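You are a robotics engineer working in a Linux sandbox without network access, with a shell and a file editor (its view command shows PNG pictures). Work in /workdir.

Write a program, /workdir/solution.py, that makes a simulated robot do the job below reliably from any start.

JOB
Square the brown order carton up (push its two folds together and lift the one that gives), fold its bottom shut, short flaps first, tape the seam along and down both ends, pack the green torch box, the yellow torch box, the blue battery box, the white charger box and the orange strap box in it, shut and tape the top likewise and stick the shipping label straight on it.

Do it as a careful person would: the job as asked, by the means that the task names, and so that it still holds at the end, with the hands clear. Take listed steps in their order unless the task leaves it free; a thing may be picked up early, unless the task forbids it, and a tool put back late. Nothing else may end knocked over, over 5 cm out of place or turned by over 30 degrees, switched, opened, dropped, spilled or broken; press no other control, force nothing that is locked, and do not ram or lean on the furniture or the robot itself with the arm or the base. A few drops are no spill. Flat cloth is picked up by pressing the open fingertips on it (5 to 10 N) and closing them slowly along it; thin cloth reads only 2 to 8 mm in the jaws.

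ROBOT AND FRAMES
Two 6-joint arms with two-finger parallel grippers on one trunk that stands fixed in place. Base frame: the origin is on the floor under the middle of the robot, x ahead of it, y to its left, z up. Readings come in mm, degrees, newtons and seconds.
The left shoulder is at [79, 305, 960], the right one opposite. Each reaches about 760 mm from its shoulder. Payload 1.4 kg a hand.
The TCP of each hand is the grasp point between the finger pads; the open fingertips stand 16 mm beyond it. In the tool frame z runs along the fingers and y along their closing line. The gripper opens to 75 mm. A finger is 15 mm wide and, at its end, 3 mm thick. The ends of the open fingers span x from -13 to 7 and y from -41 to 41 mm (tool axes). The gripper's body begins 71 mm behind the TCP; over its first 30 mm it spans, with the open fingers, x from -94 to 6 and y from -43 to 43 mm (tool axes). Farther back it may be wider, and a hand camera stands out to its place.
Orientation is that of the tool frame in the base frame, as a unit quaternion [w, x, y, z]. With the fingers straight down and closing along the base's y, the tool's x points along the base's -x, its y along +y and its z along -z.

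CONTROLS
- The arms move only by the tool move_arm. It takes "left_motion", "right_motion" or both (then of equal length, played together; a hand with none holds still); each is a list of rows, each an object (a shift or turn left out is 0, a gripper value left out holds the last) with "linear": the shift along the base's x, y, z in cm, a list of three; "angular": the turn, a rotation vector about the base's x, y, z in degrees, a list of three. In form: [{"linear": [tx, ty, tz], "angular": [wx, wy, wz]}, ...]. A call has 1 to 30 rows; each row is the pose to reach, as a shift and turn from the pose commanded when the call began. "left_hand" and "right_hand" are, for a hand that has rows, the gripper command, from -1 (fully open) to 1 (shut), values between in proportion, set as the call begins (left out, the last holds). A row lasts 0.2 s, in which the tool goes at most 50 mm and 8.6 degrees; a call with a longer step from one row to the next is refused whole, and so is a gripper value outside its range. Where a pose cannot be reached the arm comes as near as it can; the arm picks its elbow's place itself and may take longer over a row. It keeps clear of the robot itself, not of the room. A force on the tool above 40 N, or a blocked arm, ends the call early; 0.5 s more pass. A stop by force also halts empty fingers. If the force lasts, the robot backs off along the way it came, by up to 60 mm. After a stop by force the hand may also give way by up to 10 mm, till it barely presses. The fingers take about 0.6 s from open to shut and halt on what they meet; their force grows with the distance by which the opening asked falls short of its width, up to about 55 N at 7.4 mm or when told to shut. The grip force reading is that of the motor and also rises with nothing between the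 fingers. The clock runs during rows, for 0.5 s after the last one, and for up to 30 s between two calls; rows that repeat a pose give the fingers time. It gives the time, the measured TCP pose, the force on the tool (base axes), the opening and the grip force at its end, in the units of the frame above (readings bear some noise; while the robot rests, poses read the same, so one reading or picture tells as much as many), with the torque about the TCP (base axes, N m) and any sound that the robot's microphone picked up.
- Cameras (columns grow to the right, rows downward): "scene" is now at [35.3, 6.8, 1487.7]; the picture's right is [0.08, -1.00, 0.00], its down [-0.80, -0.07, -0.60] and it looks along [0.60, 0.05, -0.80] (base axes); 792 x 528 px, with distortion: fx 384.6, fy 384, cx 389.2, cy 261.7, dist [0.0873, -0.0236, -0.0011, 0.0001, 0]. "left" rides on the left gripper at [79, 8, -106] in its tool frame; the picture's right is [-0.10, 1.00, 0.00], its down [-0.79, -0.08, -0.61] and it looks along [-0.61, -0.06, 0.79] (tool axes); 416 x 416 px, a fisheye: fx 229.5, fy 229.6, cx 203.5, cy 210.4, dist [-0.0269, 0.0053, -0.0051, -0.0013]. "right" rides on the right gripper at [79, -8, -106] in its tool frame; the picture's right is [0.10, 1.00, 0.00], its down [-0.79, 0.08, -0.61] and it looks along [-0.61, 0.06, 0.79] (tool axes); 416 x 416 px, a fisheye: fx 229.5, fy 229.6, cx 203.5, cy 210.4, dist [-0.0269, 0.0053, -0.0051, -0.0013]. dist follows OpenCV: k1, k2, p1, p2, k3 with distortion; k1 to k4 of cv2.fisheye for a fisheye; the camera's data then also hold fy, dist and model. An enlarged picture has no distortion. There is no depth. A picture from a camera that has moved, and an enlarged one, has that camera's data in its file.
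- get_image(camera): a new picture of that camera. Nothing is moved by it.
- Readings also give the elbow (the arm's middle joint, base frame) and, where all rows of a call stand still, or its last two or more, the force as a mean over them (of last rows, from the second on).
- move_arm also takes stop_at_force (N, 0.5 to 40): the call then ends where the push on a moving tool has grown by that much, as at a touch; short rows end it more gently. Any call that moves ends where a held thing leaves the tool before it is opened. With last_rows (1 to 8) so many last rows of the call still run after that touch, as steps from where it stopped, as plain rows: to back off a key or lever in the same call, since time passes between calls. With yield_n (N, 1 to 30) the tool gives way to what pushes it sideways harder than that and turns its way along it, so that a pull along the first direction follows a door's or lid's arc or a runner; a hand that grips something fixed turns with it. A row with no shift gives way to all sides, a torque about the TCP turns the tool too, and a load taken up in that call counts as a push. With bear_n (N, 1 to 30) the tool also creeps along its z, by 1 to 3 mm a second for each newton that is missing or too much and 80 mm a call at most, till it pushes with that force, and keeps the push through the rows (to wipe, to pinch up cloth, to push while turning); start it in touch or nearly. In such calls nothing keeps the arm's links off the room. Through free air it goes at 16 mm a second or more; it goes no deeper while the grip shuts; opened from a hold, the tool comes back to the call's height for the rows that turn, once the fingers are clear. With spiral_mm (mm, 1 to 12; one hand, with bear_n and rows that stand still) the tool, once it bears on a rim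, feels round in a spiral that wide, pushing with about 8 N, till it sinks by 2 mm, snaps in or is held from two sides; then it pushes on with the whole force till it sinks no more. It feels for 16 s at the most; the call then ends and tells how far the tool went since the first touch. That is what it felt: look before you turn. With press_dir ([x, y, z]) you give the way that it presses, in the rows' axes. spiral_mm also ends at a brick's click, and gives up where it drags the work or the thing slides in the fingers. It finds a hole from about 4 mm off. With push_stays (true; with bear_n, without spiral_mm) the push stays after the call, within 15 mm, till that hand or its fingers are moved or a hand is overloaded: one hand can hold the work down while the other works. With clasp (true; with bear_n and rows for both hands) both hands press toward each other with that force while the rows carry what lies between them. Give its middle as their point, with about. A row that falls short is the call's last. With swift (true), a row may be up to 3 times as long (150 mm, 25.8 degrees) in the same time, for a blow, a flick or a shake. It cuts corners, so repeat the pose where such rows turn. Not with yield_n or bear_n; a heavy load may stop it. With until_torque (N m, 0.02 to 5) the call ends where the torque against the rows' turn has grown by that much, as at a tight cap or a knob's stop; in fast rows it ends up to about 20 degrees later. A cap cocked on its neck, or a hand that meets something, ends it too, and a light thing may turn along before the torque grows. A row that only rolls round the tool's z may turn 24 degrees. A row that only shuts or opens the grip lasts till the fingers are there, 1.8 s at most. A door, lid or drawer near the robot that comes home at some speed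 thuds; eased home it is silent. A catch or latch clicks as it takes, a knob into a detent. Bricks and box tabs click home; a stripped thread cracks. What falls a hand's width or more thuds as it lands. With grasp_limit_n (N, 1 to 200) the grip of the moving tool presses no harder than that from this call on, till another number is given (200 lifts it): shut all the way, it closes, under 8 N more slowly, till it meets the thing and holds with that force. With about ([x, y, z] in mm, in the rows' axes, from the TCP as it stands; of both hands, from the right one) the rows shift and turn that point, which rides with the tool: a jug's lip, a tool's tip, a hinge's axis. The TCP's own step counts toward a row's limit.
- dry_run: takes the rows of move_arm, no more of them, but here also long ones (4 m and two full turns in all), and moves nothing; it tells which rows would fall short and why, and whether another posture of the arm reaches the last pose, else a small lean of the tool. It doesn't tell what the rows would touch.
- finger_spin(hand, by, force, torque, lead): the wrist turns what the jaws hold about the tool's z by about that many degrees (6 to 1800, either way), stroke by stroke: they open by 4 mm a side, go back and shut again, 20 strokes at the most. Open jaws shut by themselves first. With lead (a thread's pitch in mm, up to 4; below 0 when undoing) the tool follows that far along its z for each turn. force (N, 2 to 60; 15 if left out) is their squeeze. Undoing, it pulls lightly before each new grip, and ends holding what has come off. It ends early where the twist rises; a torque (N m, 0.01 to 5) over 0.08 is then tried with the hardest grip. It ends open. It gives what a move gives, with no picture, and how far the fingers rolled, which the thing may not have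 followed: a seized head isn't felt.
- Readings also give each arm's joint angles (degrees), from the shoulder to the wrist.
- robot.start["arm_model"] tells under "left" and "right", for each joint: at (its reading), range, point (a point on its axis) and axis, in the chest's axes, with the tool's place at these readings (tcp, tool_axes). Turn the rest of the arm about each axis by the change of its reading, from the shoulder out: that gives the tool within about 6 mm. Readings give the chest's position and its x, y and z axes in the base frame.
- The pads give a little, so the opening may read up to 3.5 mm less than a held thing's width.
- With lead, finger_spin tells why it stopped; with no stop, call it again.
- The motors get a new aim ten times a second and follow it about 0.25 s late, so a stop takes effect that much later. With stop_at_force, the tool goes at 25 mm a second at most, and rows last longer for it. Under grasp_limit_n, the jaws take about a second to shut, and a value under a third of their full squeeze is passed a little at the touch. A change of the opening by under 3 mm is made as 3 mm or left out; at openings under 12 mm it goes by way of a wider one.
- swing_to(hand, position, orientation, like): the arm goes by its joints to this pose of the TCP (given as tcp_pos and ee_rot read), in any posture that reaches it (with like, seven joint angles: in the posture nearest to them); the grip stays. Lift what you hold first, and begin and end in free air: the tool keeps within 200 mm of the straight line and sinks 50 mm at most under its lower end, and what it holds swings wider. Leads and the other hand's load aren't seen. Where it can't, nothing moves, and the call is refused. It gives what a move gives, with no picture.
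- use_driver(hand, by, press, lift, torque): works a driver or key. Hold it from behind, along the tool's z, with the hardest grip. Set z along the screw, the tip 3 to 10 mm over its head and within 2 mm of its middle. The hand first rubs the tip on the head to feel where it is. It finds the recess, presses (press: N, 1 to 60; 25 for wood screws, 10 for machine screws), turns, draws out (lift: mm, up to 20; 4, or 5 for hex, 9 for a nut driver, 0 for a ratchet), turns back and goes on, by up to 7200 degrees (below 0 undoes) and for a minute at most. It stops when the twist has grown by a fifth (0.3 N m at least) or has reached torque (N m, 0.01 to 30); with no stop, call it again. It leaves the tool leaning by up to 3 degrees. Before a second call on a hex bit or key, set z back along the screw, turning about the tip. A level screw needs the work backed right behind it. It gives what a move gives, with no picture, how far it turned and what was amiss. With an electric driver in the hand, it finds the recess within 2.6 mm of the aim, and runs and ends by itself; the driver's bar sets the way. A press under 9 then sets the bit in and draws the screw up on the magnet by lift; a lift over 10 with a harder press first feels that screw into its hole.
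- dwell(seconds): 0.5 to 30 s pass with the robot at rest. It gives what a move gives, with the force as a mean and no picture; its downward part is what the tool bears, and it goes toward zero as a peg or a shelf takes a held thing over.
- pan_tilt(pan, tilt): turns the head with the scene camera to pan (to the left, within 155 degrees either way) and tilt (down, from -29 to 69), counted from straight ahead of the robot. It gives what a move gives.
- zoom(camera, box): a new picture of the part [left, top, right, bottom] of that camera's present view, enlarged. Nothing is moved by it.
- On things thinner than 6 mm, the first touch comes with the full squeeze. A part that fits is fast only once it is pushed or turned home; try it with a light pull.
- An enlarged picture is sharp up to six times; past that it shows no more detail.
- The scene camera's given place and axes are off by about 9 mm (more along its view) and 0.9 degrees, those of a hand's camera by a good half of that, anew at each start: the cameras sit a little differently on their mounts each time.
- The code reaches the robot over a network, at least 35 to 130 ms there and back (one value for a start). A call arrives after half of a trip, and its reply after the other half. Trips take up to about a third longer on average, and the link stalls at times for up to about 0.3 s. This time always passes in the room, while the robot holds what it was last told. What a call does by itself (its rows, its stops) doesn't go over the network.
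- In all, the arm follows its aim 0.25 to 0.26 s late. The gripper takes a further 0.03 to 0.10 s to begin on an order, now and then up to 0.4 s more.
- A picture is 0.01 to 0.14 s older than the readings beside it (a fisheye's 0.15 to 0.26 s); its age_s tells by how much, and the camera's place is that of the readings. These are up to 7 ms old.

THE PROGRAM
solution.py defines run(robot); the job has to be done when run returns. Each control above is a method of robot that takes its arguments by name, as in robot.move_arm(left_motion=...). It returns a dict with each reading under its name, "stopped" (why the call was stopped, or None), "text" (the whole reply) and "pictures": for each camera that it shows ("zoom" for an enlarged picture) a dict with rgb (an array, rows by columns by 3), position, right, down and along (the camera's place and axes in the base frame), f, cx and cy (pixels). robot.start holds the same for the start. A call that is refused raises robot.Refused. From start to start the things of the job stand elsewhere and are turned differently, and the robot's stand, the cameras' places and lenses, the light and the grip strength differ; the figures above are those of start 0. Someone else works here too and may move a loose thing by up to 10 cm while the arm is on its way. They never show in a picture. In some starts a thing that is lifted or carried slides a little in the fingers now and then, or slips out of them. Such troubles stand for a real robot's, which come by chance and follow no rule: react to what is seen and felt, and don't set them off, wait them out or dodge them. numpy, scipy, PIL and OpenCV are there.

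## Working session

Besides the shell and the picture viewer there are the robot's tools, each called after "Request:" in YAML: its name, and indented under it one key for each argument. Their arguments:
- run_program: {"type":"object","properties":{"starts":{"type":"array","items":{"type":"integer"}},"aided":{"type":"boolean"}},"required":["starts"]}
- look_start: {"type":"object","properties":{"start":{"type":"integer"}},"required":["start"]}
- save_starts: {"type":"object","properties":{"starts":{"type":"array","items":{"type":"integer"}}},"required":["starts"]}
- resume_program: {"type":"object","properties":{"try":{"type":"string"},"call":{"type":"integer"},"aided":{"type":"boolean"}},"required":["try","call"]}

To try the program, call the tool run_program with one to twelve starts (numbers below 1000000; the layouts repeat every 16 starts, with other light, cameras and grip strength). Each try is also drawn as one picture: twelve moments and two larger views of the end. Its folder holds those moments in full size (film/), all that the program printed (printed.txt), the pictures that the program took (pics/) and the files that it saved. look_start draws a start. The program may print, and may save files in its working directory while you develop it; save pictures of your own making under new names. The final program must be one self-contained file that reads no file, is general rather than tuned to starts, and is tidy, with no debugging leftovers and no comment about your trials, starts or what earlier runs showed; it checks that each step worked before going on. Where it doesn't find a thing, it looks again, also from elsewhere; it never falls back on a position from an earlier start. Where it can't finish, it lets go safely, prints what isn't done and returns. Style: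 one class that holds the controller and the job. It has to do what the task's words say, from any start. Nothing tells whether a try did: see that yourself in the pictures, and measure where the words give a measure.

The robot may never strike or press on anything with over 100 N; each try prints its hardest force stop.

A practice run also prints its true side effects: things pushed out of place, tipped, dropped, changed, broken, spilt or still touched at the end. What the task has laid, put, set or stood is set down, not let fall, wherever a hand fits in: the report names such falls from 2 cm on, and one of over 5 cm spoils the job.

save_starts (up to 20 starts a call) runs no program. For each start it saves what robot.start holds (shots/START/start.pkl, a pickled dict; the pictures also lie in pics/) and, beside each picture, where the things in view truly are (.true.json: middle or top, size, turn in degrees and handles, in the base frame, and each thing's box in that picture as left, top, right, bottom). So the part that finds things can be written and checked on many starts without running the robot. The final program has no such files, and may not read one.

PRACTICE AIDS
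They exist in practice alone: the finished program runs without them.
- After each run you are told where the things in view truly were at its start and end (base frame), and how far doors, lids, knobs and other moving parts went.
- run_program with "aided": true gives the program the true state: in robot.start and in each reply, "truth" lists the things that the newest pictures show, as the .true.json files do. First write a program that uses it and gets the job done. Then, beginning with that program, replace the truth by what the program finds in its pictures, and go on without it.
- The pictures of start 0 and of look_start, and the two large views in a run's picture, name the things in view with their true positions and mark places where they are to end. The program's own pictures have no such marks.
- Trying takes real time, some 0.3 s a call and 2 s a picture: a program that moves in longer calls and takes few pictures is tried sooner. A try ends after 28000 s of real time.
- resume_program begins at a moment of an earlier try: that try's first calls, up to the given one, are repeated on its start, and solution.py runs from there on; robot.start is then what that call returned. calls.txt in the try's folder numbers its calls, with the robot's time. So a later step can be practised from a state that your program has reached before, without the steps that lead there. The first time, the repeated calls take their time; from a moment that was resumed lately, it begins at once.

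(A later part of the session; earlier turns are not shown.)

```bash
cd /workdir && wc -l src/*.py && cat src/a_base.py
```

```text
  586 src/a_base.py
  204 src/b_motion.py
  245 src/c_sight.py
  170 src/d_carton.py
  115 src/d_flaps.py
  229 src/e_tape.py
  185 src/f_pack.py
   86 src/g_label.py
   27 src/z_end.py
 1847 total
"""Sets up, packs, tapes and labels an order carton with two arms.

Lengths are in mm, angles in degrees and forces in N. Poses are 4 x 4 matrices in the base frame.
A solid is a (pose, half sizes) pair; beads are rows of (x, y, z, radius).
"""
import itertools

import cv2
import numpy as np
from scipy.optimize import least_squares, minimize
from scipy.spatial.transform import Rotation

X, Y, Z = np.eye(3)
TABLE = 740.0
BOARD_TOP = TABLE + 8.0

# The arms
HANDS = ('left', 'right')
SIDE = {'left': 1.0, 'right': -1.0}
OTHER = {'left': 'right', 'right': 'left'}
LEFT_SHOULDER = np.array([60.0, 300.0, 960.0])
JOINT_LOW = np.array([-148.0, -88.0, 2.0, -88.0, 2.0, -118.0])
JOINT_HIGH = np.array([173.0, 118.0, 175.0, 88.0, 178.0, 118.0])
JOINT_STIFFNESS = np.array([80.0, 80.0, 80.0, 10.0, 10.0, 10.0])  # N m per radian
PARKED = np.array([-75.0, 0.0, 88.0, 80.0, 90.0, -20.0])
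ALOFT = np.array([-25.0, -10.0, 55.0, 60.0, 90.0, 0.0])
WRIST_TO_TCP = np.array([44.0, 0.0, 166.3])
FULL_OPENING = 75.0

# The carton, between its creases
LENGTH, WIDTH, DEPTH, FLAP, CARD = 250.0, 180.0, 96.5, 90.0, 3.5
OPEN, SHUT = (0.0,) * 4, (90.0,) * 4  # angles of the near, far, left and right flap
SPLAYED, HALF_SHUT = (-6.0, -6.0, 0.0, 0.0), (55.0, 55.0, 85.0, 85.0)

GOODS = {'green': (172.0, 56.0, 56.0), 'yellow': (172.0, 56.0, 56.0), 'blue': (72.0, 40.0, 22.0),
         'white': (70.0, 40.0, 34.0), 'orange': (66.0, 36.0, 24.0)}
TORCHES, SMALL_GOODS = ('green', 'yellow'), ('blue', 'white', 'orange')
BOX_SQUEEZE = 14.0  # a full squeeze would crush a box

# The label, and its profiles from the pinched end on: distance from its middle and height
LABEL_SIZE = (114.0, 76.0)
LABEL_HEIGHT = BOARD_TOP + 75.0
PINCH_DEPTH = 14.0
FLAT = ((-57, 0), (57, 0))
LANDING = ((-56, 29), (-22, 15), (18, 4), (55, 0))
HANGING = ((-55, 67), (-22, 49), (8, 24), (32, -2))

# The tape gun, in a frame at its middle with x toward the roller and z up as it lies
GUN_HEIGHT = BOARD_TOP + 29.0
GUN_WEIGHT = 4.5
GUN_CENTROID = np.array([12.0, 0.0, 0.0])
ROLLER = np.array([141.5, -50.5, 0.0])
AT_WALL = LENGTH / 2 + CARD + 12.0  # how far the roller's axis is from the carton's middle on an end wall
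TAIL = 64.0  # how far the roller goes down an end wall
HIGH_SLANT, LOW_SLANT = 14.0, 7.0  # grips for the carton standing on its flaps, and on its bottom

OUTLINE_GAIN = 8.0  # a drawn outline is a little fat: as if the flat carton were this much nearer

# Ranges of hue, saturation and brightness relative to the table top
COLOURS = {
    'brown': ((-9, 20), (0.29, 1.8), (-3, 3)),
    'red': ((-40, -8), (0.6, 9), (-3, 3)),
    'green': ((85, 150), (0.3, 9), (-3, 3)),
    'yellow': ((16, 45), (0.55, 9), (-3, 3)),
    'orange': ((-6, 16), (0.65, 9), (-3, 3)),
    'tape': ((-4, 20), (0.85, 9), (-3, 3)),
    'blue': ((165, 215), (0.24, 0.6), (-0.7, 3)),
    'deep blue': ((165, 215), (0.5, 9), (-3, 3)),
    'white': ((-999, 999), (-1, 0.27), (0.15, 3)),
    'dark': ((-999, 999), (-1, 0.4), (-9, -0.55)),
    'slate': ((140, 220), (0.06, 0.24), (-0.95, -0.05)),
}


# ---------------------------------------------------------------- geometry

def vec(*values):
    return np.array(values, float)


def unit(v):
    return np.asarray(v, float) / np.linalg.norm(v)


def rot(axis, degrees):
    """Rotation about an axis; an array of angles gives a stack of matrices."""
    skew = np.cross(np.eye(3), unit(axis))
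    angle = np.radians(np.asarray(degrees, float))[..., None, None]
    return np.eye(3) + np.sin(angle) * skew + (1 - np.cos(angle)) * (skew @ skew)


def to_rotvec(R):
    return np.degrees(Rotation.from_matrix(R).as_rotvec())


def from_rotvec(v):
    return Rotation.from_rotvec(np.radians(v)).as_matrix()


def frame(z, x):
    """Rotation with the given z axis whose x axis is nearest to x."""
    z = unit(z)
    x = unit(x - z * np.dot(x, z))
    return np.column_stack([x, np.cross(z, x), z])


def pose(p=(0, 0, 0), R=np.eye(3)):
    p = np.asarray(p, float)
    T = np.zeros(np.broadcast_shapes(p.shape[:-1], R.shape[:-2]) + (4, 4))
    T[..., :3, :3], T[..., :3, 3], T[..., 3, 3] = R, p, 1
    return T


def level(x, y, yaw, z=TABLE):
    return pose((x, y, z), rot(Z, yaw))


def heading(T):
    return np.degrees(np.arctan2(T[1, 0], T[0, 0]))


def wrap(angle, period=360):
    return (angle + period / 2) % period - period / 2


def inverse(T):
    return pose(-T[:3, :3].T @ T[:3, 3], T[:3, :3].T)


def apply(T, points):
    return np.asarray(points, float) @ T[:3, :3].T + T[:3, 3]


def shifted(T, shift):
    return pose(T[..., :3, 3] + shift, T[..., :3, :3])


def blend(A, B, share):
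    turn = from_rotvec(share * to_rotvec(B[:3, :3] @ A[:3, :3].T))
    return pose(A[:3, 3] + share * (B[:3, 3] - A[:3, 3]), turn @ A[:3, :3])


def rows_between(A, B, step, turn):
    """How many rows of the given length it takes from one pose to another."""
    return max(np.linalg.norm(A[:3, 3] - B[:3, 3]) / step, np.linalg.norm(to_rotvec(B[:3, :3] @ A[:3, :3].T)) / turn)


def solid(T, centre, size):
    return T @ pose(centre), np.asarray(size, float) / 2


def corners(solids):
    signs = np.array(list(itertools.product((-1, 1), repeat=3)))
    return [apply(T, signs * half) for T, half in solids]


def strung(*capsules):
    """Beads along capsules, each given as (one end, other end, radius)."""
    rows = []
    for a, b, radius in capsules:
        count = int(np.ceil(np.linalg.norm(np.subtract(b, a)) / max(radius, 12))) + 1
        rows.append(np.linspace((*a, radius), (*b, radius), count))
    return np.vstack(rows)


def placed(T, beads):
    centres = beads[:, :3] @ np.swapaxes(T[..., :3, :3], -1, -2) + T[..., None, :3, 3]
    return np.concatenate([centres, np.broadcast_to(beads[:, 3:], centres.shape[:-1] + (1,))], -1)


def gap_to_solids(beads, solids, floor=TABLE):
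    """Least distance from each set of beads to the table and the solids."""
    gaps = beads[..., 2] - floor
    for T, half in solids:
        beyond = np.abs((beads[..., :3] - T[:3, 3]) @ T[:3, :3]) - half
        outside = np.maximum(beyond, 0)
        gaps = np.minimum(gaps, np.sqrt(np.einsum('...i,...i', outside, outside)) + np.minimum(beyond.max(-1), 0))
    return (gaps - beads[..., 3]).min(-1)


def gap_to_beads(beads, others):
    a, b = beads[..., :3], others[:, :3]
    squares = (a * a).sum(-1)[..., None] + (b * b).sum(-1) - 2 * a @ b.T
    return ((np.sqrt(np.maximum(squares, 0)) - others[:, 3]).min(-1) - beads[..., 3]).min(-1)


# ---------------------------------------------------------------- the arms

DOWN = frame(-Z, -X)
LINK_BEADS = (strung(((0, 0, 0), (0, 0, 264), 38)),
              strung(((0, -16, 0), (-60, -16, 0), 42), ((0, 16, 0), (-60, 16, 0), 42), ((-60, -14, 50), (-60, 14, 50), 40),
                     ((-60, 0, 70), (-60, 0, 245), 38), ((-60, -15, 245), (-60, 15, 245), 36)),
              strung(((0, 0, 0), (0, 0, 74), 30), ((-65, 0, 74), (0, 0, 74), 30)))
UPPER_BEADS = len(LINK_BEADS[0]) + 8  # upper arm and elbow: these stay clear of the bench
TRUNK = solid(pose(), (-110, 0, 900), (280, 400, 1400))


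def links(hand, q):
    """Frames of the upper arm, forearm, wrist link and tool for joint angles (or a stack of them)."""
    sign = -SIDE[hand]
    q = np.moveaxis(np.asarray(q, float), -1, 0)
    upper = pose((60, -300 * sign, 960), rot(Z, sign * q[0])) @ pose((20, 0, 0), rot(Y, q[1]))
    fore = upper @ pose((0, 0, 264), rot(Y, q[2]))
    wrist = fore @ pose((-60, 0, 245), rot(Y, q[3]))
    tool = wrist @ pose((0, 0, 74), rot(X, sign * (q[4] - 90)) @ rot(Z, sign * q[5])) @ pose(WRIST_TO_TCP)
    return upper, fore, wrist, tool


def forward(hand, q):
    return links(hand, q)[3]


def solve(hand, T):
    """Joint angles for a tool pose (or a stack), and their margin from the limits: negative where out of reach."""
    sign = -SIDE[hand]
    T = np.asarray(T)
    R = T[..., :3, :3]
    wrist = T[..., :3, 3] - R @ WRIST_TO_TCP - (60, -300 * sign, 960)
    yaw = np.arctan2(wrist[..., 1], wrist[..., 0])
    M = rot(Z, -np.degrees(yaw)) @ R
    lean = -np.arcsin(np.clip(M[..., 1, 2], -1, 1))
    pitch = (np.arctan2(M[..., 0, 2], M[..., 2, 2]) + 1.2) % (2 * np.pi) - 1.2
    roll = np.arctan2(M[..., 1, 0], M[..., 1, 1])
    radius = np.hypot(wrist[..., 0], wrist[..., 1])
    out, up = radius - 20 - 74 * np.sin(pitch), wrist[..., 2] - 74 * np.cos(pitch)
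    upper, fore, span = 264.0, np.hypot(60, 245), np.hypot(out, up)
    bend = np.arccos(np.clip((span ** 2 - upper ** 2 - fore ** 2) / (2 * upper * fore), -1, 1))
    shoulder = np.arctan2(out, up) - np.arctan2(fore * np.sin(bend), upper + fore * np.cos(bend))
    elbow = bend + np.arctan2(60, 245)
    q = np.degrees(np.stack([sign * yaw, shoulder, elbow, pitch - shoulder - elbow, np.pi / 2 + sign * lean, sign * roll], -1))
    margin = np.minimum(q - JOINT_LOW, JOINT_HIGH - q).min(-1)
    return q, np.minimum(np.minimum(margin, 0.7 * (upper + fore - span)), 0.5 * (radius - 30))


def jacobian(hand, q, point):
    """Joint torques (N m) per newton pushed at a point."""
    upper, fore, wrist, tool = links(hand, q)
    sign, hub = -SIDE[hand], apply(wrist, (0, 0, 74))
    axes = [sign * Z, upper[:3, 1], upper[:3, 1], upper[:3, 1], sign * wrist[:3, 0], sign * tool[:3, 2]]
    pivots = [vec(60, -300 * sign, 960), upper[:3, 3], fore[:3, 3], wrist[:3, 3], hub, hub]
    return np.cross(axes, point - np.array(pivots)) / 1000


def loaded(hand, T, *pushes):
    """The pose to command so that the soft arm rests at T while it exerts each (force, point)."""
    q, margin = solve(hand, T)
    if margin < -5:
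        return T
    torques = sum(jacobian(hand, q, point) @ force for force, point in pushes)
    return forward(hand, q + np.degrees(torques / JOINT_STIFFNESS))


def within_reach(hand, T, axis):
    """The pose, turned about an axis through the TCP by as little as brings it within reach."""
    poses = pose(T[:3, 3], rot(axis, np.arange(0, 40, 2)) @ T[:3, :3])
    return poses[np.minimum(solve(hand, poses)[1], 6).argmax()]


def hand_beads(hand, opening):
    camera = (85, 8 * SIDE[hand], -118)
    parts = [((-44, 0, -170), (-44, 0, -95), 31), ((-20, -20, -80), (-20, 20, -80), 27), ((-68, -20, -80), (-68, 20, -80), 27),
             ((-90, 0, -112), (-90, 0, -112), 22), (camera, camera, 24), ((15, 0, -118), (55, 0, -118), 14)]
    for side in (1, -1):
        for back, z, out, radius in ((-72, -55, 10, 15), (-38, -33, 6, 12), (-20, -12, 3, 8), (0, 9, 1, 6)):
            y = side * (opening / 2 + out)
            parts.append(((back, y, z), (7 - radius, y, z), radius))
    return strung(*parts)


def at_tip(tip, R, x=-3.0, y=0.0):
    """Tool pose that has the given point of its fingertips at tip."""
    return pose(tip - R @ vec(x, y, 16), R)


# ---------------------------------------------------------------- the things

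def carton_solids(body, shear, upper, lower):
    """Walls and flaps. body is at the middle of the walls, with z along the tube and y along its length."""
    across, along = WIDTH / 2 * np.sin(np.radians(shear)), WIDTH / 2 * np.cos(np.radians(shear))
    walls = ((level(-across, along, 180, 0), LENGTH, DEPTH), (level(across, -along, 0, 0), LENGTH, DEPTH),
             (level(0, LENGTH / 2, shear, 0), WIDTH, DEPTH - 8), (level(0, -LENGTH / 2, shear + 180, 0), WIDTH, DEPTH - 8))
    solids = []
    for (wall, span, depth), up, down in zip(walls, upper, lower):
        wall = body @ wall @ pose((CARD / 2, 0, 0))
        solids.append(solid(wall, (0, 0, 0), (CARD, span + CARD, depth)))
        for end, angle in ((1, up), (-1, down)):
            hinge = wall @ pose((0, 0, end * depth / 2), rot(Y, -end * angle))
            solids.append(solid(hinge, (0, 0, end * FLAP / 2), (CARD, span - 3, FLAP)))
    return solids


def on_flap(angle, reach, off=5.0):
    """How far inward and upward of its crease a point lies that is just off a flap's outer face."""
    sin, cos = np.sin(np.radians(angle)), np.cos(np.radians(angle))
    return reach * sin - off * cos, reach * cos + off * sin


def into_flap(angle, inward):
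    return inward * np.cos(np.radians(angle)) - Z * np.sin(np.radians(angle))


def over_end(hand, tip, pitch, slew, roll=0.0, across=0.0):
    """A hand that points in over its end of the carton; tip lies `across` from its jaws' middle, toward the far side."""
    side = SIDE[hand]
    return at_tip(tip, rot(Z, side * slew) @ rot(X, side * pitch) @ rot(Y, roll) @ frame(-side * Y, -Z), 5, side * across)


def gun_on_seam(y, z, lean, slew, tilt):
    """The gun with its roller at (y, z), leaning ahead along the seam."""
    R = rot(Z, slew) @ rot(Y, tilt) @ rot(X, -lean) @ frame(-X, -Z)
    return pose(vec(0, y, z) - R @ ROLLER, R)


def handle_grip(slant=None):
    """The tool's pose in the gun's frame: the plain grip, or the reversed one for taping with the fingers at a slant."""
    return pose((-52, -17, -6), rot(Y, -15) @ DOWN if slant is None else rot(Y, slant) @ frame(-Z, X))


def gun_solids(G):
    return [solid(G, (35, 8.5, 0), (108, 62, 58)), solid(G, (35, 8.5, 0), (62, 108, 58)),
            solid(G, (-87, -17, 0), (134, 26, 30)), solid(G, (115, -38, 0), (80, 50, 56))]


def disc(x, y, radius, *heights):
    angles = np.radians(np.arange(0, 360, 15))
    return np.array([(x + radius * np.cos(angle), y + radius * np.sin(angle), z) for z in heights for angle in angles])


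def gun_red_parts(G):
    return [apply(G, disc(35, 8.5, 36, 27))] + corners([solid(G, (-87, -17, 0), (130, 21, 26))])


def gun_layers(G, from_behind):
    """What is red or tape on the gun; that with its side plate, which mirrors the tape; what is red; and the bare roller."""
    roll, red = apply(G, disc(35, 8.5, 53, -23, 26)), gun_red_parts(G)
    strip = apply(G, np.vstack([disc(*ROLLER[:2], 12, -23), disc(*ROLLER[:2], 12, 24)[9:20], [(72, 46, -23), (72, 46, 24)]]))
    plate = apply(G, [(141, -52, -27), (-25, -29, -27), (-25, 20, -27), (70, 20, -27)])
    if from_behind:
        return [[roll, *red], [roll, plate, *red], red, [apply(G, disc(*ROLLER[:2], 10, -24, 25))]]
    return [[roll, strip, *red], [roll, strip, plate, *red], red, [apply(G, disc(*ROLLER[:2], 11, 25))]]


GUN_BEADS = strung(((-140, -17, 0), (-20, -17, 0), 17), ((35, 8.5, 0), (35, 8.5, 0), 56), ((70, -30, 0), (118, -40, 0), 30),
                   ((141.5, -50.5, -15), (141.5, -50.5, 15), 13))


def box_grip(size, offset=0.0, lean=0.0, tilt=0.0):
    """The tool's pose in the frame of a box that it holds by its sides, offset from the box's middle."""
    length, _, height = size
    top = pose((-offset, 0, height / 2), rot(X, tilt))
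    return top @ at_tip(-Z * (28 if length > 100 else 11), rot(Y, lean) @ frame(-Z, X))


def box_beads(size):
    length, width, height = size
    radius = 0.6 * height
    x, y = length / 2 - 0.7 * radius, max(0, width / 2 - 0.8 * radius)
    return strung(((-x, -y, 0), (x, -y, 0), radius), ((-x, y, 0), (x, y, 0), radius))


def box_layers(T, size, eye):
    """A printed box as seen from eye: the coloured part of its top, its dark bands, the coloured parts of its sides."""
    length, width, height = size
    eye = apply(inverse(T), eye)
    x, y, _ = np.sign(eye) * size / 2
    bands, sides = [solid(T, (0, -0.375 * width, height / 2), (length, width / 4, 0))], []
    if abs(eye[0]) > length / 2:
        sides.append(solid(T, (x, 0, 0), (0, width, height)))
    if abs(eye[1]) > width / 2:
        sides.append(solid(T, (0, y, height / 8), (length, 0, 0.75 * height)))
        bands.append(solid(T, (0, y, -0.375 * height), (length, 0, height / 4)))
    return [corners([solid(T, (0, width / 8, height / 2), (length, 0.75 * width, 0))]), corners(bands), corners(sides)]


def label_parts(L, profile):
    edges = [apply(L, [(x, side * LABEL_SIZE[1] / 2, z) for side in (1, -1)]) for x, z in profile]
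    return [np.vstack(pair) for pair in zip(edges, edges[1:])]


def sign_solid(foot):
    """The instruction card, which leans back from its foot."""
    return solid(foot @ pose(R=rot(Y, 35)), (0, 0, 150), (2, 424, 300))


# ---------------------------------------------------------------- pictures

def project(view, points):
    d = np.asarray(points, float) - view['position']
    x, y, z = d @ view['right'], d @ view['down'], d @ view['along']
    k = view.get('dist')
    if view.get('model') == 'fisheye':
        r = np.hypot(x, y) + 1e-9
        t = np.arctan2(r, z)
        scale = t * np.polyval([*k[::-1], 1], t * t) / r
        x, y = x * scale, y * scale
    else:
        x, y = x / np.maximum(z, 1), y / np.maximum(z, 1)
        if k is not None:
            r2 = np.minimum(x * x + y * y, 2.5)
            scale = 1 + r2 * (k[0] + r2 * (k[1] + r2 * k[4]))
            x, y = x * scale + 2 * k[2] * x * y + k[3] * (r2 + 2 * x * x), y * scale + k[2] * (r2 + 2 * y * y) + 2 * k[3] * x * y
    return np.stack([view['cx'] + view['f'] * x, view['cy'] + view.get('fy', view['f']) * y], -1)


def on_plane(view, pixels, height):
    """Where the rays through pixels meet a level plane."""
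    axes = np.array([view['right'], view['down'], view['along']])
    focus = vec(view['f'], view.get('fy', view['f']))
    slopes = (np.asarray(pixels, float) - (view['cx'], view['cy'])) / focus
    for _ in range(12):
        rays = np.concatenate([slopes, np.ones(slopes.shape[:-1] + (1,))], -1) @ axes
        slopes = slopes + (pixels - project(view, view['position'] + 100 * rays)) / focus
    return view['position'] + rays * ((height - view['position'][2]) / rays[..., 2])[..., None]


def remounted(view, error):
    """A view corrected by its camera's mounting error: a shift and a rotation vector in its own axes."""
    axes = np.column_stack([view['right'], view['down'], view['along']])
    right, down, along = (axes @ from_rotvec(error[3:])).T
    return dict(view, position=view['position'] + axes @ error[:3], right=right, down=down, along=along)


def halved(view):
    small = cv2.resize(view['rgb'], None, fx=0.5, fy=0.5, interpolation=cv2.INTER_AREA)
    return dict(view, rgb=small, f=view['f'] / 2, cx=view['cx'] / 2 - 0.25, cy=view['cy'] / 2 - 0.25)


def table_grid(step):
    xs, ys = np.meshgrid(np.arange(1000, 200, -step), np.arange(750, -650, -step), indexing='ij')
    return np.stack([xs, ys, np.full(xs.shape, TABLE + 6)], -1)


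def sampled(view, image, points):
    """An image's values at points in the room, and which of the points are in view."""
    pixels = project(view, points).astype(np.float32)
    rays = points - view['position']
    seen = (rays @ view['along'] > 0.5 * np.linalg.norm(rays, axis=-1)) & (pixels > 12).all(-1)
    seen &= (pixels < np.array(image.shape[1::-1]) - 12).all(-1)
    return cv2.remap(image, pixels[..., 0], pixels[..., 1], cv2.INTER_CUBIC, borderMode=cv2.BORDER_REPLICATE), seen


def mounting_error(views):
    """The head camera's mounting error that makes its views of the table agree with one another."""
    step, error = 1.5, np.zeros(6)
    grid, spread = table_grid(step), vec(6, 6, 9, 0.6, 0.6, 0.6)
    tracking = dict(winSize=(19, 19), maxLevel=2)

    def flattened(view):
        image, seen = sampled(view, cv2.cvtColor(view['rgb'], cv2.COLOR_RGB2GRAY).astype(np.float32), grid)
        image = np.log(cv2.GaussianBlur(image, (0, 0), 1.2).clip(0) + 10)
        image = np.clip(128 + 250 * (image - cv2.GaussianBlur(image, (0, 0), 10)), 0, 255).astype(np.uint8)
        return image, cv2.erode(seen.astype(np.uint8), np.ones((21, 21)))

    def residuals(error, matches):
        gaps = [on_plane(remounted(views[i], error), a, TABLE + 6) - on_plane(remounted(views[j], error), b, TABLE + 6)
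                for i, j, a, b in matches]
        return np.concatenate([0.5 * error / spread] + [gap[:, :2].ravel() for gap in gaps])

    for _ in range(2):
        now = [remounted(view, error) for view in views]
        flats, matches = [flattened(view) for view in now], []
        for i, j in itertools.combinations(range(len(views)), 2):
            here = cv2.goodFeaturesToTrack(flats[i][0], 400, 0.02, 8, mask=flats[i][1] & flats[j][1])
            if here is None:
                continue
            there, found, _ = cv2.calcOpticalFlowPyrLK(flats[i][0], flats[j][0], here, None, **tracking)
            back, found_back, _ = cv2.calcOpticalFlowPyrLK(flats[j][0], flats[i][0], there, None, **tracking)
            good = (found & found_back)[:, 0].astype(bool) & (np.linalg.norm(back - here, axis=-1)[:, 0] < 0.4)
            a, b = (grid[0, 0] - step * np.pad(cells[good, 0, ::-1], ((0, 0), (0, 1))) for cells in (here, there))
            matches.append((i, j, project(now[i], a), project(now[j], b)))
        for scale in (2, 0.5):
            error = least_squares(residuals, error, loss='cauchy', f_scale=scale, x_scale=spread, args=(matches,)).x
    return error


def chroma(view):
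    """Per pixel: red against blue, green against both, and brightness, all logarithmic."""
    red, green, blue = np.moveaxis(np.log(view['rgb'].astype(np.float32) + 4), -1, 0)
    return cv2.GaussianBlur(np.dstack([red - blue, green - (red + blue) / 2, (red + green + blue) / 3]), (0, 0), 0.6)


def table_tint(view):
    """The commonest greyish chroma on the table plane."""
    values, seen = sampled(view, cv2.blur(chroma(view), (3, 3)), table_grid(8.0)[:-15])
    values = values[seen & (np.abs(values[..., 0]) < 0.35) & (np.abs(values[..., 1]) < 0.12) & (values[..., 2] > 4.3)]
    trials = np.arange(-0.35, 0.35, 0.005)
    near = np.abs(values[:, :1] - trials) < 0.025
    return np.median(values[near[:, near.sum(0).argmax()], :2], 0)


def table_light(values, tint, unhidden):
    """The brightness that the bare table top has near each pixel."""
    bare = (np.linalg.norm(values[..., :2] - tint, axis=-1) < 0.055) & (values[..., 2] > 4.2)
    bare = cv2.erode(bare * unhidden, np.ones((3, 3)))
    usual = np.median(values[bare > 0, 2])
    total, weight = (cv2.GaussianBlur(image, (0, 0), 35) for image in ((values[..., 2] - usual) * bare, bare))
    return usual + total / (weight + 0.003)


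def tones(values, tint, light):
    """Hue, saturation and brightness of each pixel, relative to the table top's tint and light."""
    warm, green = np.moveaxis(values[..., :2] - tint, -1, 0)
    return (np.degrees(np.arctan2(green, warm)) + 90) % 360 - 90, np.hypot(warm, green), values[..., 2] - light


def likeness(view, colour):
    """Per pixel: 1 where it has the colour, -1 where it has another, 0 where that can't be told."""
    _, saturation, light = view['tones']
    score = np.ones_like(light)
    for values, (low, high), soft in zip(view['tones'], COLOURS[colour], (3, min(0.12, abs(COLOURS[colour][1][0]) / 2), 0.1)):
        score = np.minimum(score, np.minimum(values - low, high - values) / soft)
    score = score.clip(-1, 1)
    if colour == 'slate':
        score[(score < 0) & ((saturation > 0.1) | (light < -0.7) | (light > 0.25))] = 0
    elif colour not in ('brown', 'red'):
        score = cv2.morphologyEx(score, cv2.MORPH_CLOSE, np.ones((view['print'],) * 2))
    return score * view['unhidden']


def coloured(colour):
    return lambda view: [likeness(view, colour)]


def in_large_patch(view, mask, area):
    """Per pixel: whether it belongs to a patch of the mask that covers more than an area on the table."""
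    _, labels, stats, middles = cv2.connectedComponentsWithStats(mask.astype(np.uint8))
    depths = (on_plane(view, middles, TABLE) - view['position']) @ view['along']
    return mask & (stats[:, cv2.CC_STAT_AREA] * (depths / view['f']) ** 2 > area)[labels]


def box_scores(view, colour):
    """Scores for the layers of box_layers."""
    score, dark, pale = likeness(view, colour), likeness(view, 'dark'), likeness(view, 'white').clip(0)
    if colour == 'blue':
        score[in_large_patch(view, np.maximum(score, likeness(view, 'deep blue')) > 0, 6000)] = -1
    shaded = -0.3 * dark - 0.4 * pale if colour == 'white' else 0.7 * score.clip(0)
    return [np.maximum(score, 0.5 * (dark.clip(0) + pale - 1.2 * view['unhidden'])), 0.5 * (dark.clip(0) - score.clip(0)), shaded]


def outline(view, parts):
    """The picture's area that convex parts, each given by its points, cover together."""
    cover = np.zeros(view['rgb'].shape[:2], np.uint8)
    for points in parts:
        hull = cv2.convexHull(np.round(16 * project(view, points).clip(-2000, 3000)).astype(np.int32))
        cv2.fillConvexPoly(cover, hull, 255, cv2.LINE_AA, 4)
    return cover


def agreement(view, scores, layers):
    """How well a model fits: 1 if its colour fills its first layer and nothing around it, 0 or less if it doesn't."""
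    insides = [outline(view, parts) > 127 for parts in layers]
    whole = np.any(insides, 0).astype(np.uint8)
    ring = cv2.dilate(whole, np.ones((11, 11))) > cv2.dilate(whole, np.ones((5, 5)))
    values = scores[0][insides[0]]
    return 1.15 * values.sum() / (np.abs(values).sum() + 0.15 * len(values) + 1) - 2 * scores[0][ring].clip(0).sum() / (ring.sum() + 1)


def covered(view, scores, layers):
    return sum(outline(view, parts).ravel() @ score.ravel() for parts, score in zip(layers, scores)) / 255


def in_sight(view, layers):
    """The share of a model's first layer that nothing of the robot hides."""
    cover = outline(view, layers[0])
    return (cover * view['unhidden']).sum() / (cover.sum() + 1)


def fitted(view, scores, model, guess, steps, rounds=2):
    """The parameters near guess at which the layers of model(*parameters) cover the best-scoring pixels."""
    steps, move = np.asarray(steps, float), np.zeros(len(steps))
    for size in (1.0, -0.4)[:rounds]:
        simplex = move + size * np.vstack([np.zeros(len(steps)), np.eye(len(steps))])
        move = minimize(lambda move: 0.5 * move @ move - covered(view, scores, model(*(guess + move * steps))), move,
                        method='Nelder-Mead', options=dict(initial_simplex=simplex, xatol=0.03, fatol=1e9, maxfev=500)).x
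    return guess + move * steps


def patches(view, score, height, size):
    """Middles of the largest patches of a colour over the table, joined across gaps of a given size."""
    joined = cv2.morphologyEx((score > 0.3).astype(np.uint8), cv2.MORPH_CLOSE, np.ones((size, size)))
    _, _, stats, middles = cv2.connectedComponentsWithStats(joined)
    order = 1 + np.argsort(-stats[1:, cv2.CC_STAT_AREA])
    points = on_plane(view, middles[order[stats[order, cv2.CC_STAT_AREA] > 25]], height)
    return points[(points[:, 0] > 120) & (points[:, 0] < 1000) & (np.abs(points[:, 1]) < 800)][:10]
```

```bash
cd /workdir && cat src/b_motion.py
```

```text
class CartonPacker:
    """The controller and the job. A step that goes wrong raises RuntimeError."""

    def __init__(self, robot):
        self.robot = robot
        self.reading = dict(robot.start)
        self.aim = {hand: self.tool(hand) for hand in HANDS}
        self.opening = {hand: FULL_OPENING for hand in HANDS}
        self.load = {hand: None for hand in HANDS}  # beads of what each hand carries, in its tool frame
        self.sounds = []
        self.random = np.random.default_rng(0)
        self.head = None
        self.mount = np.zeros(6)
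        self.tint = None
        self.solids = {'trunk': [TRUNK]}
        self.poses = {}
        self.gun_grip = None  # the right tool's pose in the gun's frame
        self.roller_error = np.zeros(3)  # how far the held gun's roller is from where the readings put it
        self.holding_flaps = False
        self.packed = []
        self.middle_lane = None  # between the torch boxes, in the carton's frame
        self.place = None  # the carton's x, y and yaw
        self.lying = True
        self.shear = 2.0  # angle between its walls
        self.upper = self.lower = OPEN  # its flaps that face up (or the robot), and the others

    # ------------------------------------------------------------ moving

    def call(self, control, **arguments):
        try:
            reply = getattr(self.robot, control)(**arguments)
        except self.robot.Refused as refusal:
            raise RuntimeError(f'{control} was refused: {refusal}') from None
        self.reading.update(reply)
        self.sounds += (reply.get('heard') or '').split(', ')
        return reply

    def tool(self, hand):
        w, x, y, z = self.reading[hand + '_ee_rot']
        return pose(self.reading[hand + '_tcp_pos'], Rotation.from_quat([x, y, z, w]).as_matrix())

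    def width(self, hand):
        return self.reading[hand + '_grip_width']

    def lag(self, hand, point=(0, 0, 16)):
        """How far a point of the tool stays behind its commanded place."""
        return apply(self.aim[hand], point) - apply(self.tool(hand), point)

    def play(self, rows, grip=None, **options):
        """Run rows of poses, given by hand, with the grippers set to the given openings."""
        self.opening.update(grip or {})
        for snags in range(8):
            before = self.aim
            trouble, rows = self.send(rows, grip or {}, options)
            if not trouble:
                return
            if 'left the tool' not in trouble or any(self.load[hand] is not None for hand in rows):
                break
            # Nothing was meant to be held: the jaws only came free of something that they touched.
            hand = 'left' if '(left hand)' in trouble else 'right'
            if snags:
                grip = {**(grip or {}), hand: min(self.opening[hand] + 3, FULL_OPENING)}
                self.opening.update(grip)
            lags = sum(np.linalg.norm(np.array(poses[:30])[:, :3, 3] - self.aim[hand][:3, 3], axis=1) for hand, poses in rows.items())
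            rows = self.rows_through({**{hand: [T] for hand, T in before.items()}, **{hand: poses[lags.argmin():] for hand, poses in rows.items()}})
        raise RuntimeError(trouble)

    def send(self, rows, grip, options):
        """Returns what stopped the rows, if anything did, and the rows from that call on."""
        while any(rows.values()):
            arguments = {hand + '_hand': float(1 - 2 * opening / FULL_OPENING) for hand, opening in grip.items()}
            for hand, poses in rows.items():
                A = self.aim[hand]
                arguments[hand + '_motion'] = [
                    {'linear': ((T[:3, 3] - A[:3, 3]) / 10).tolist(), 'angular': to_rotvec(T[:3, :3] @ A[:3, :3].T).tolist()}
                    for T in poses[:30]]
            reply = self.call('move_arm', **arguments, **options)
            trouble = reply['stopped'] or next((key for key in reply if 'out of reach' in key), None)
            if trouble:
                self.aim = {hand: self.tool(hand) for hand in HANDS}
                return trouble, rows
            self.aim = {**self.aim, **{hand: poses[:30][-1] for hand, poses in rows.items()}}
            rows = {hand: poses[30:] for hand, poses in rows.items()}
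        return None, rows

    def rows_through(self, ways, step=35.0, turn=7.0):
        """Rows that lead straight through each hand's list of poses; step and turn limit a row."""
        rows, at = {hand: [] for hand in ways}, self.aim
        for index in range(max(map(len, ways.values()))):
            to = {hand: way[min(index, len(way) - 1)] for hand, way in ways.items()}
            count = max(1, int(np.ceil(max(rows_between(at[hand], to[hand], step, turn) for hand in ways) - 1e-6)))
            for hand in ways:
                rows[hand] += [blend(at[hand], to[hand], (row + 1) / count) for row in range(count)]
            at = to
        return rows

    def go(self, left=None, right=None, step=35.0, turn=7.0, rest=1, grip=None):
        """Move through one pose or a list of poses for each hand, then rest for some rows."""
        ways = {hand: way if isinstance(way, list) else [way] for hand, way in zip(HANDS, (left, right)) if way is not None}
        self.play({hand: poses + poses[-1:] * rest for hand, poses in self.rows_through(ways, step, turn).items()}, grip)

    def go_both(self, pairs, **options):
        self.go(*([pair[hand] for pair in pairs] for hand in HANDS), **options)

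    def grip(self, hand, opening, rest=4, **options):
        self.play({hand: [self.aim[hand]] * rest}, {hand: opening}, **options)

    def descend(self, hand, T, above, beyond=0.0):
        """Come down on a pose from `above` it, making up for the arm's sag. Returns how much higher the tool came to rest."""
        self.go(**{hand: shifted(T, above)}, step=20, rest=2)
        sag = self.lag(hand).clip(-15, 15)
        for shift in (above / 2, -beyond * unit(above)):
            self.go(**{hand: shifted(T, sag + shift)}, step=12, rest=2)
            if (self.lag(hand) - sag)[2] < -9:
                break
        return (self.tool(hand) - T)[2, 3]

    def feel_down(self, poses):
        """Lower the hands bit by bit about the given poses until they touch. Returns how much higher each one did."""
        self.go(**{hand: shifted(T, 9 * Z) for hand, T in poses.items()}, step=12, rest=3)
        sag = {hand: self.lag(hand)[2] for hand in poses}
        for height in range(6, -13, -3):
            free = [hand for hand in poses if self.lag(hand)[2] > sag[hand] - 2.5]
            if free:
                self.go(**{hand: shifted(poses[hand], height * Z) for hand in free}, rest=2)
        return {hand: Z * (self.tool(hand) - T)[2, 3] for hand, T in poses.items()}

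    def beads(self, hand, q=None, opening=None, bare=False):
        """An arm with its hand and, unless bare, its load as beads, at joint angles (or a stack of them)."""
        q = solve(hand, self.aim[hand])[0] if q is None else q
        parts = hand_beads(hand, max(self.opening[hand], self.width(hand)) if opening is None else opening)
        if self.load[hand] is not None and not bare:
            parts = np.vstack([parts, self.load[hand]])
        return np.concatenate([placed(T, beads) for T, beads in zip(links(hand, q), (*LINK_BEADS, parts))], -2)

    def obstacles(self, *ignored):
        return [part for name, parts in self.solids.items() if name not in ignored for part in parts]

    def room(self, hand, poses, obstacles, opening=None):
        """Clearance from the obstacles at each pose, cut down where a joint is near its limit."""
        q, margin = solve(hand, poses)
        return np.minimum(gap_to_solids(self.beads(hand, q, opening)[..., UPPER_BEADS:, :], obstacles), 4 * margin - 8)

    def route(self, hand, goal, opening):
        """Joint angles along a smooth way to goal that keeps clear of all that is known and of the other arm."""
        start = solve(hand, self.aim[hand])[0]
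        obstacles, other = self.obstacles(), self.beads(OTHER[hand])
        coarse, fine = (0.5 - 0.5 * np.cos(np.linspace(0, np.pi, count)) for count in (28, 161))

        def way(bends, t):
            t = t[:, None]
            q = start + (goal - start) * t + 3 * t * (1 - t) * ((1 - t) * bends[..., None, :6] + t * bends[..., None, 6:])
            return q.clip(np.minimum(JOINT_LOW + 4, np.minimum(start, goal)), np.maximum(JOINT_HIGH - 4, np.maximum(start, goal)))

        def gaps(q):
            beads = self.beads(hand, q, max(opening, self.width(hand)))
            solved, margin = solve(hand, forward(hand, q))
            unsound = (np.abs(solved - q).max(-1) > 1) | (margin < 0)
            return np.minimum(gap_to_solids(beads[..., UPPER_BEADS:, :], obstacles), gap_to_beads(beads, other) - 20) - 60 * unsound

        ends = gaps(np.array([start, goal]))
        wanted = np.minimum(40, np.minimum(ends[0] + 120 * coarse, ends[1] + 120 * (1 - coarse)))

        def lacks(bends):
            return np.concatenate([(wanted - gaps(way(bends, coarse))).clip(0), 0.12 * bends], -1)

        def slopes(bends):
            values = lacks(bends + np.vstack([np.zeros(12), np.eye(12)]))
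            return (values[1:] - values[0]).T

        best, best_lack = np.zeros(12), np.inf
        for attempt in range(6):
            trials = 12.0 * attempt * self.random.normal(size=(40 if attempt else 1, 12))
            bends = trials[(lacks(trials) ** 2).sum(1).argmin()]
            bends = least_squares(lambda change: lacks(bends + change), np.zeros(12), lambda change: slopes(bends + change),
                                  x_scale=15, max_nfev=14, ftol=0.01).x + bends
            lack = lacks(bends)[:-12].max()
            if lack < best_lack:
                best, best_lack = bends, lack
            if best_lack < 8 + 3 * attempt:
                break
        if gaps(way(best, fine)).min() < min(ends.min() - 5, 5):
            raise RuntimeError(f'the {hand} arm has no free way')
        return way(best, fine)

    def travel(self, left=None, right=None, grip=None, step=38.0):
        """Take one arm after the other through free air to a pose, or to joint angles."""
        for hand, goal in zip(HANDS, (left, right)):
            if goal is None:
                continue
            if goal.ndim == 2:
                goal, margin = solve(hand, goal)
                if margin < 0:
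                    raise RuntimeError(f'the {hand} arm does not reach that far')
            opening = (grip or {}).get(hand, self.opening[hand])
            poses = forward(hand, self.route(hand, goal, opening))
            done = np.cumsum([0] + [rows_between(A, B, step, step / 5.5) for A, B in zip(poses, poses[1:])])
            if done[-1] > 0.02 or opening != self.opening[hand]:
                rows = list(poses[np.searchsorted(done, np.linspace(0, done[-1], int(done[-1]) + 2)[1:-1])]) + [poses[-1]]
                self.go(**{hand: rows}, step=48, turn=8.4, grip={hand: opening} if grip and hand in grip else None)

    def park(self, *hands):
        self.travel(**{hand: PARKED for hand in hands or HANDS})
```

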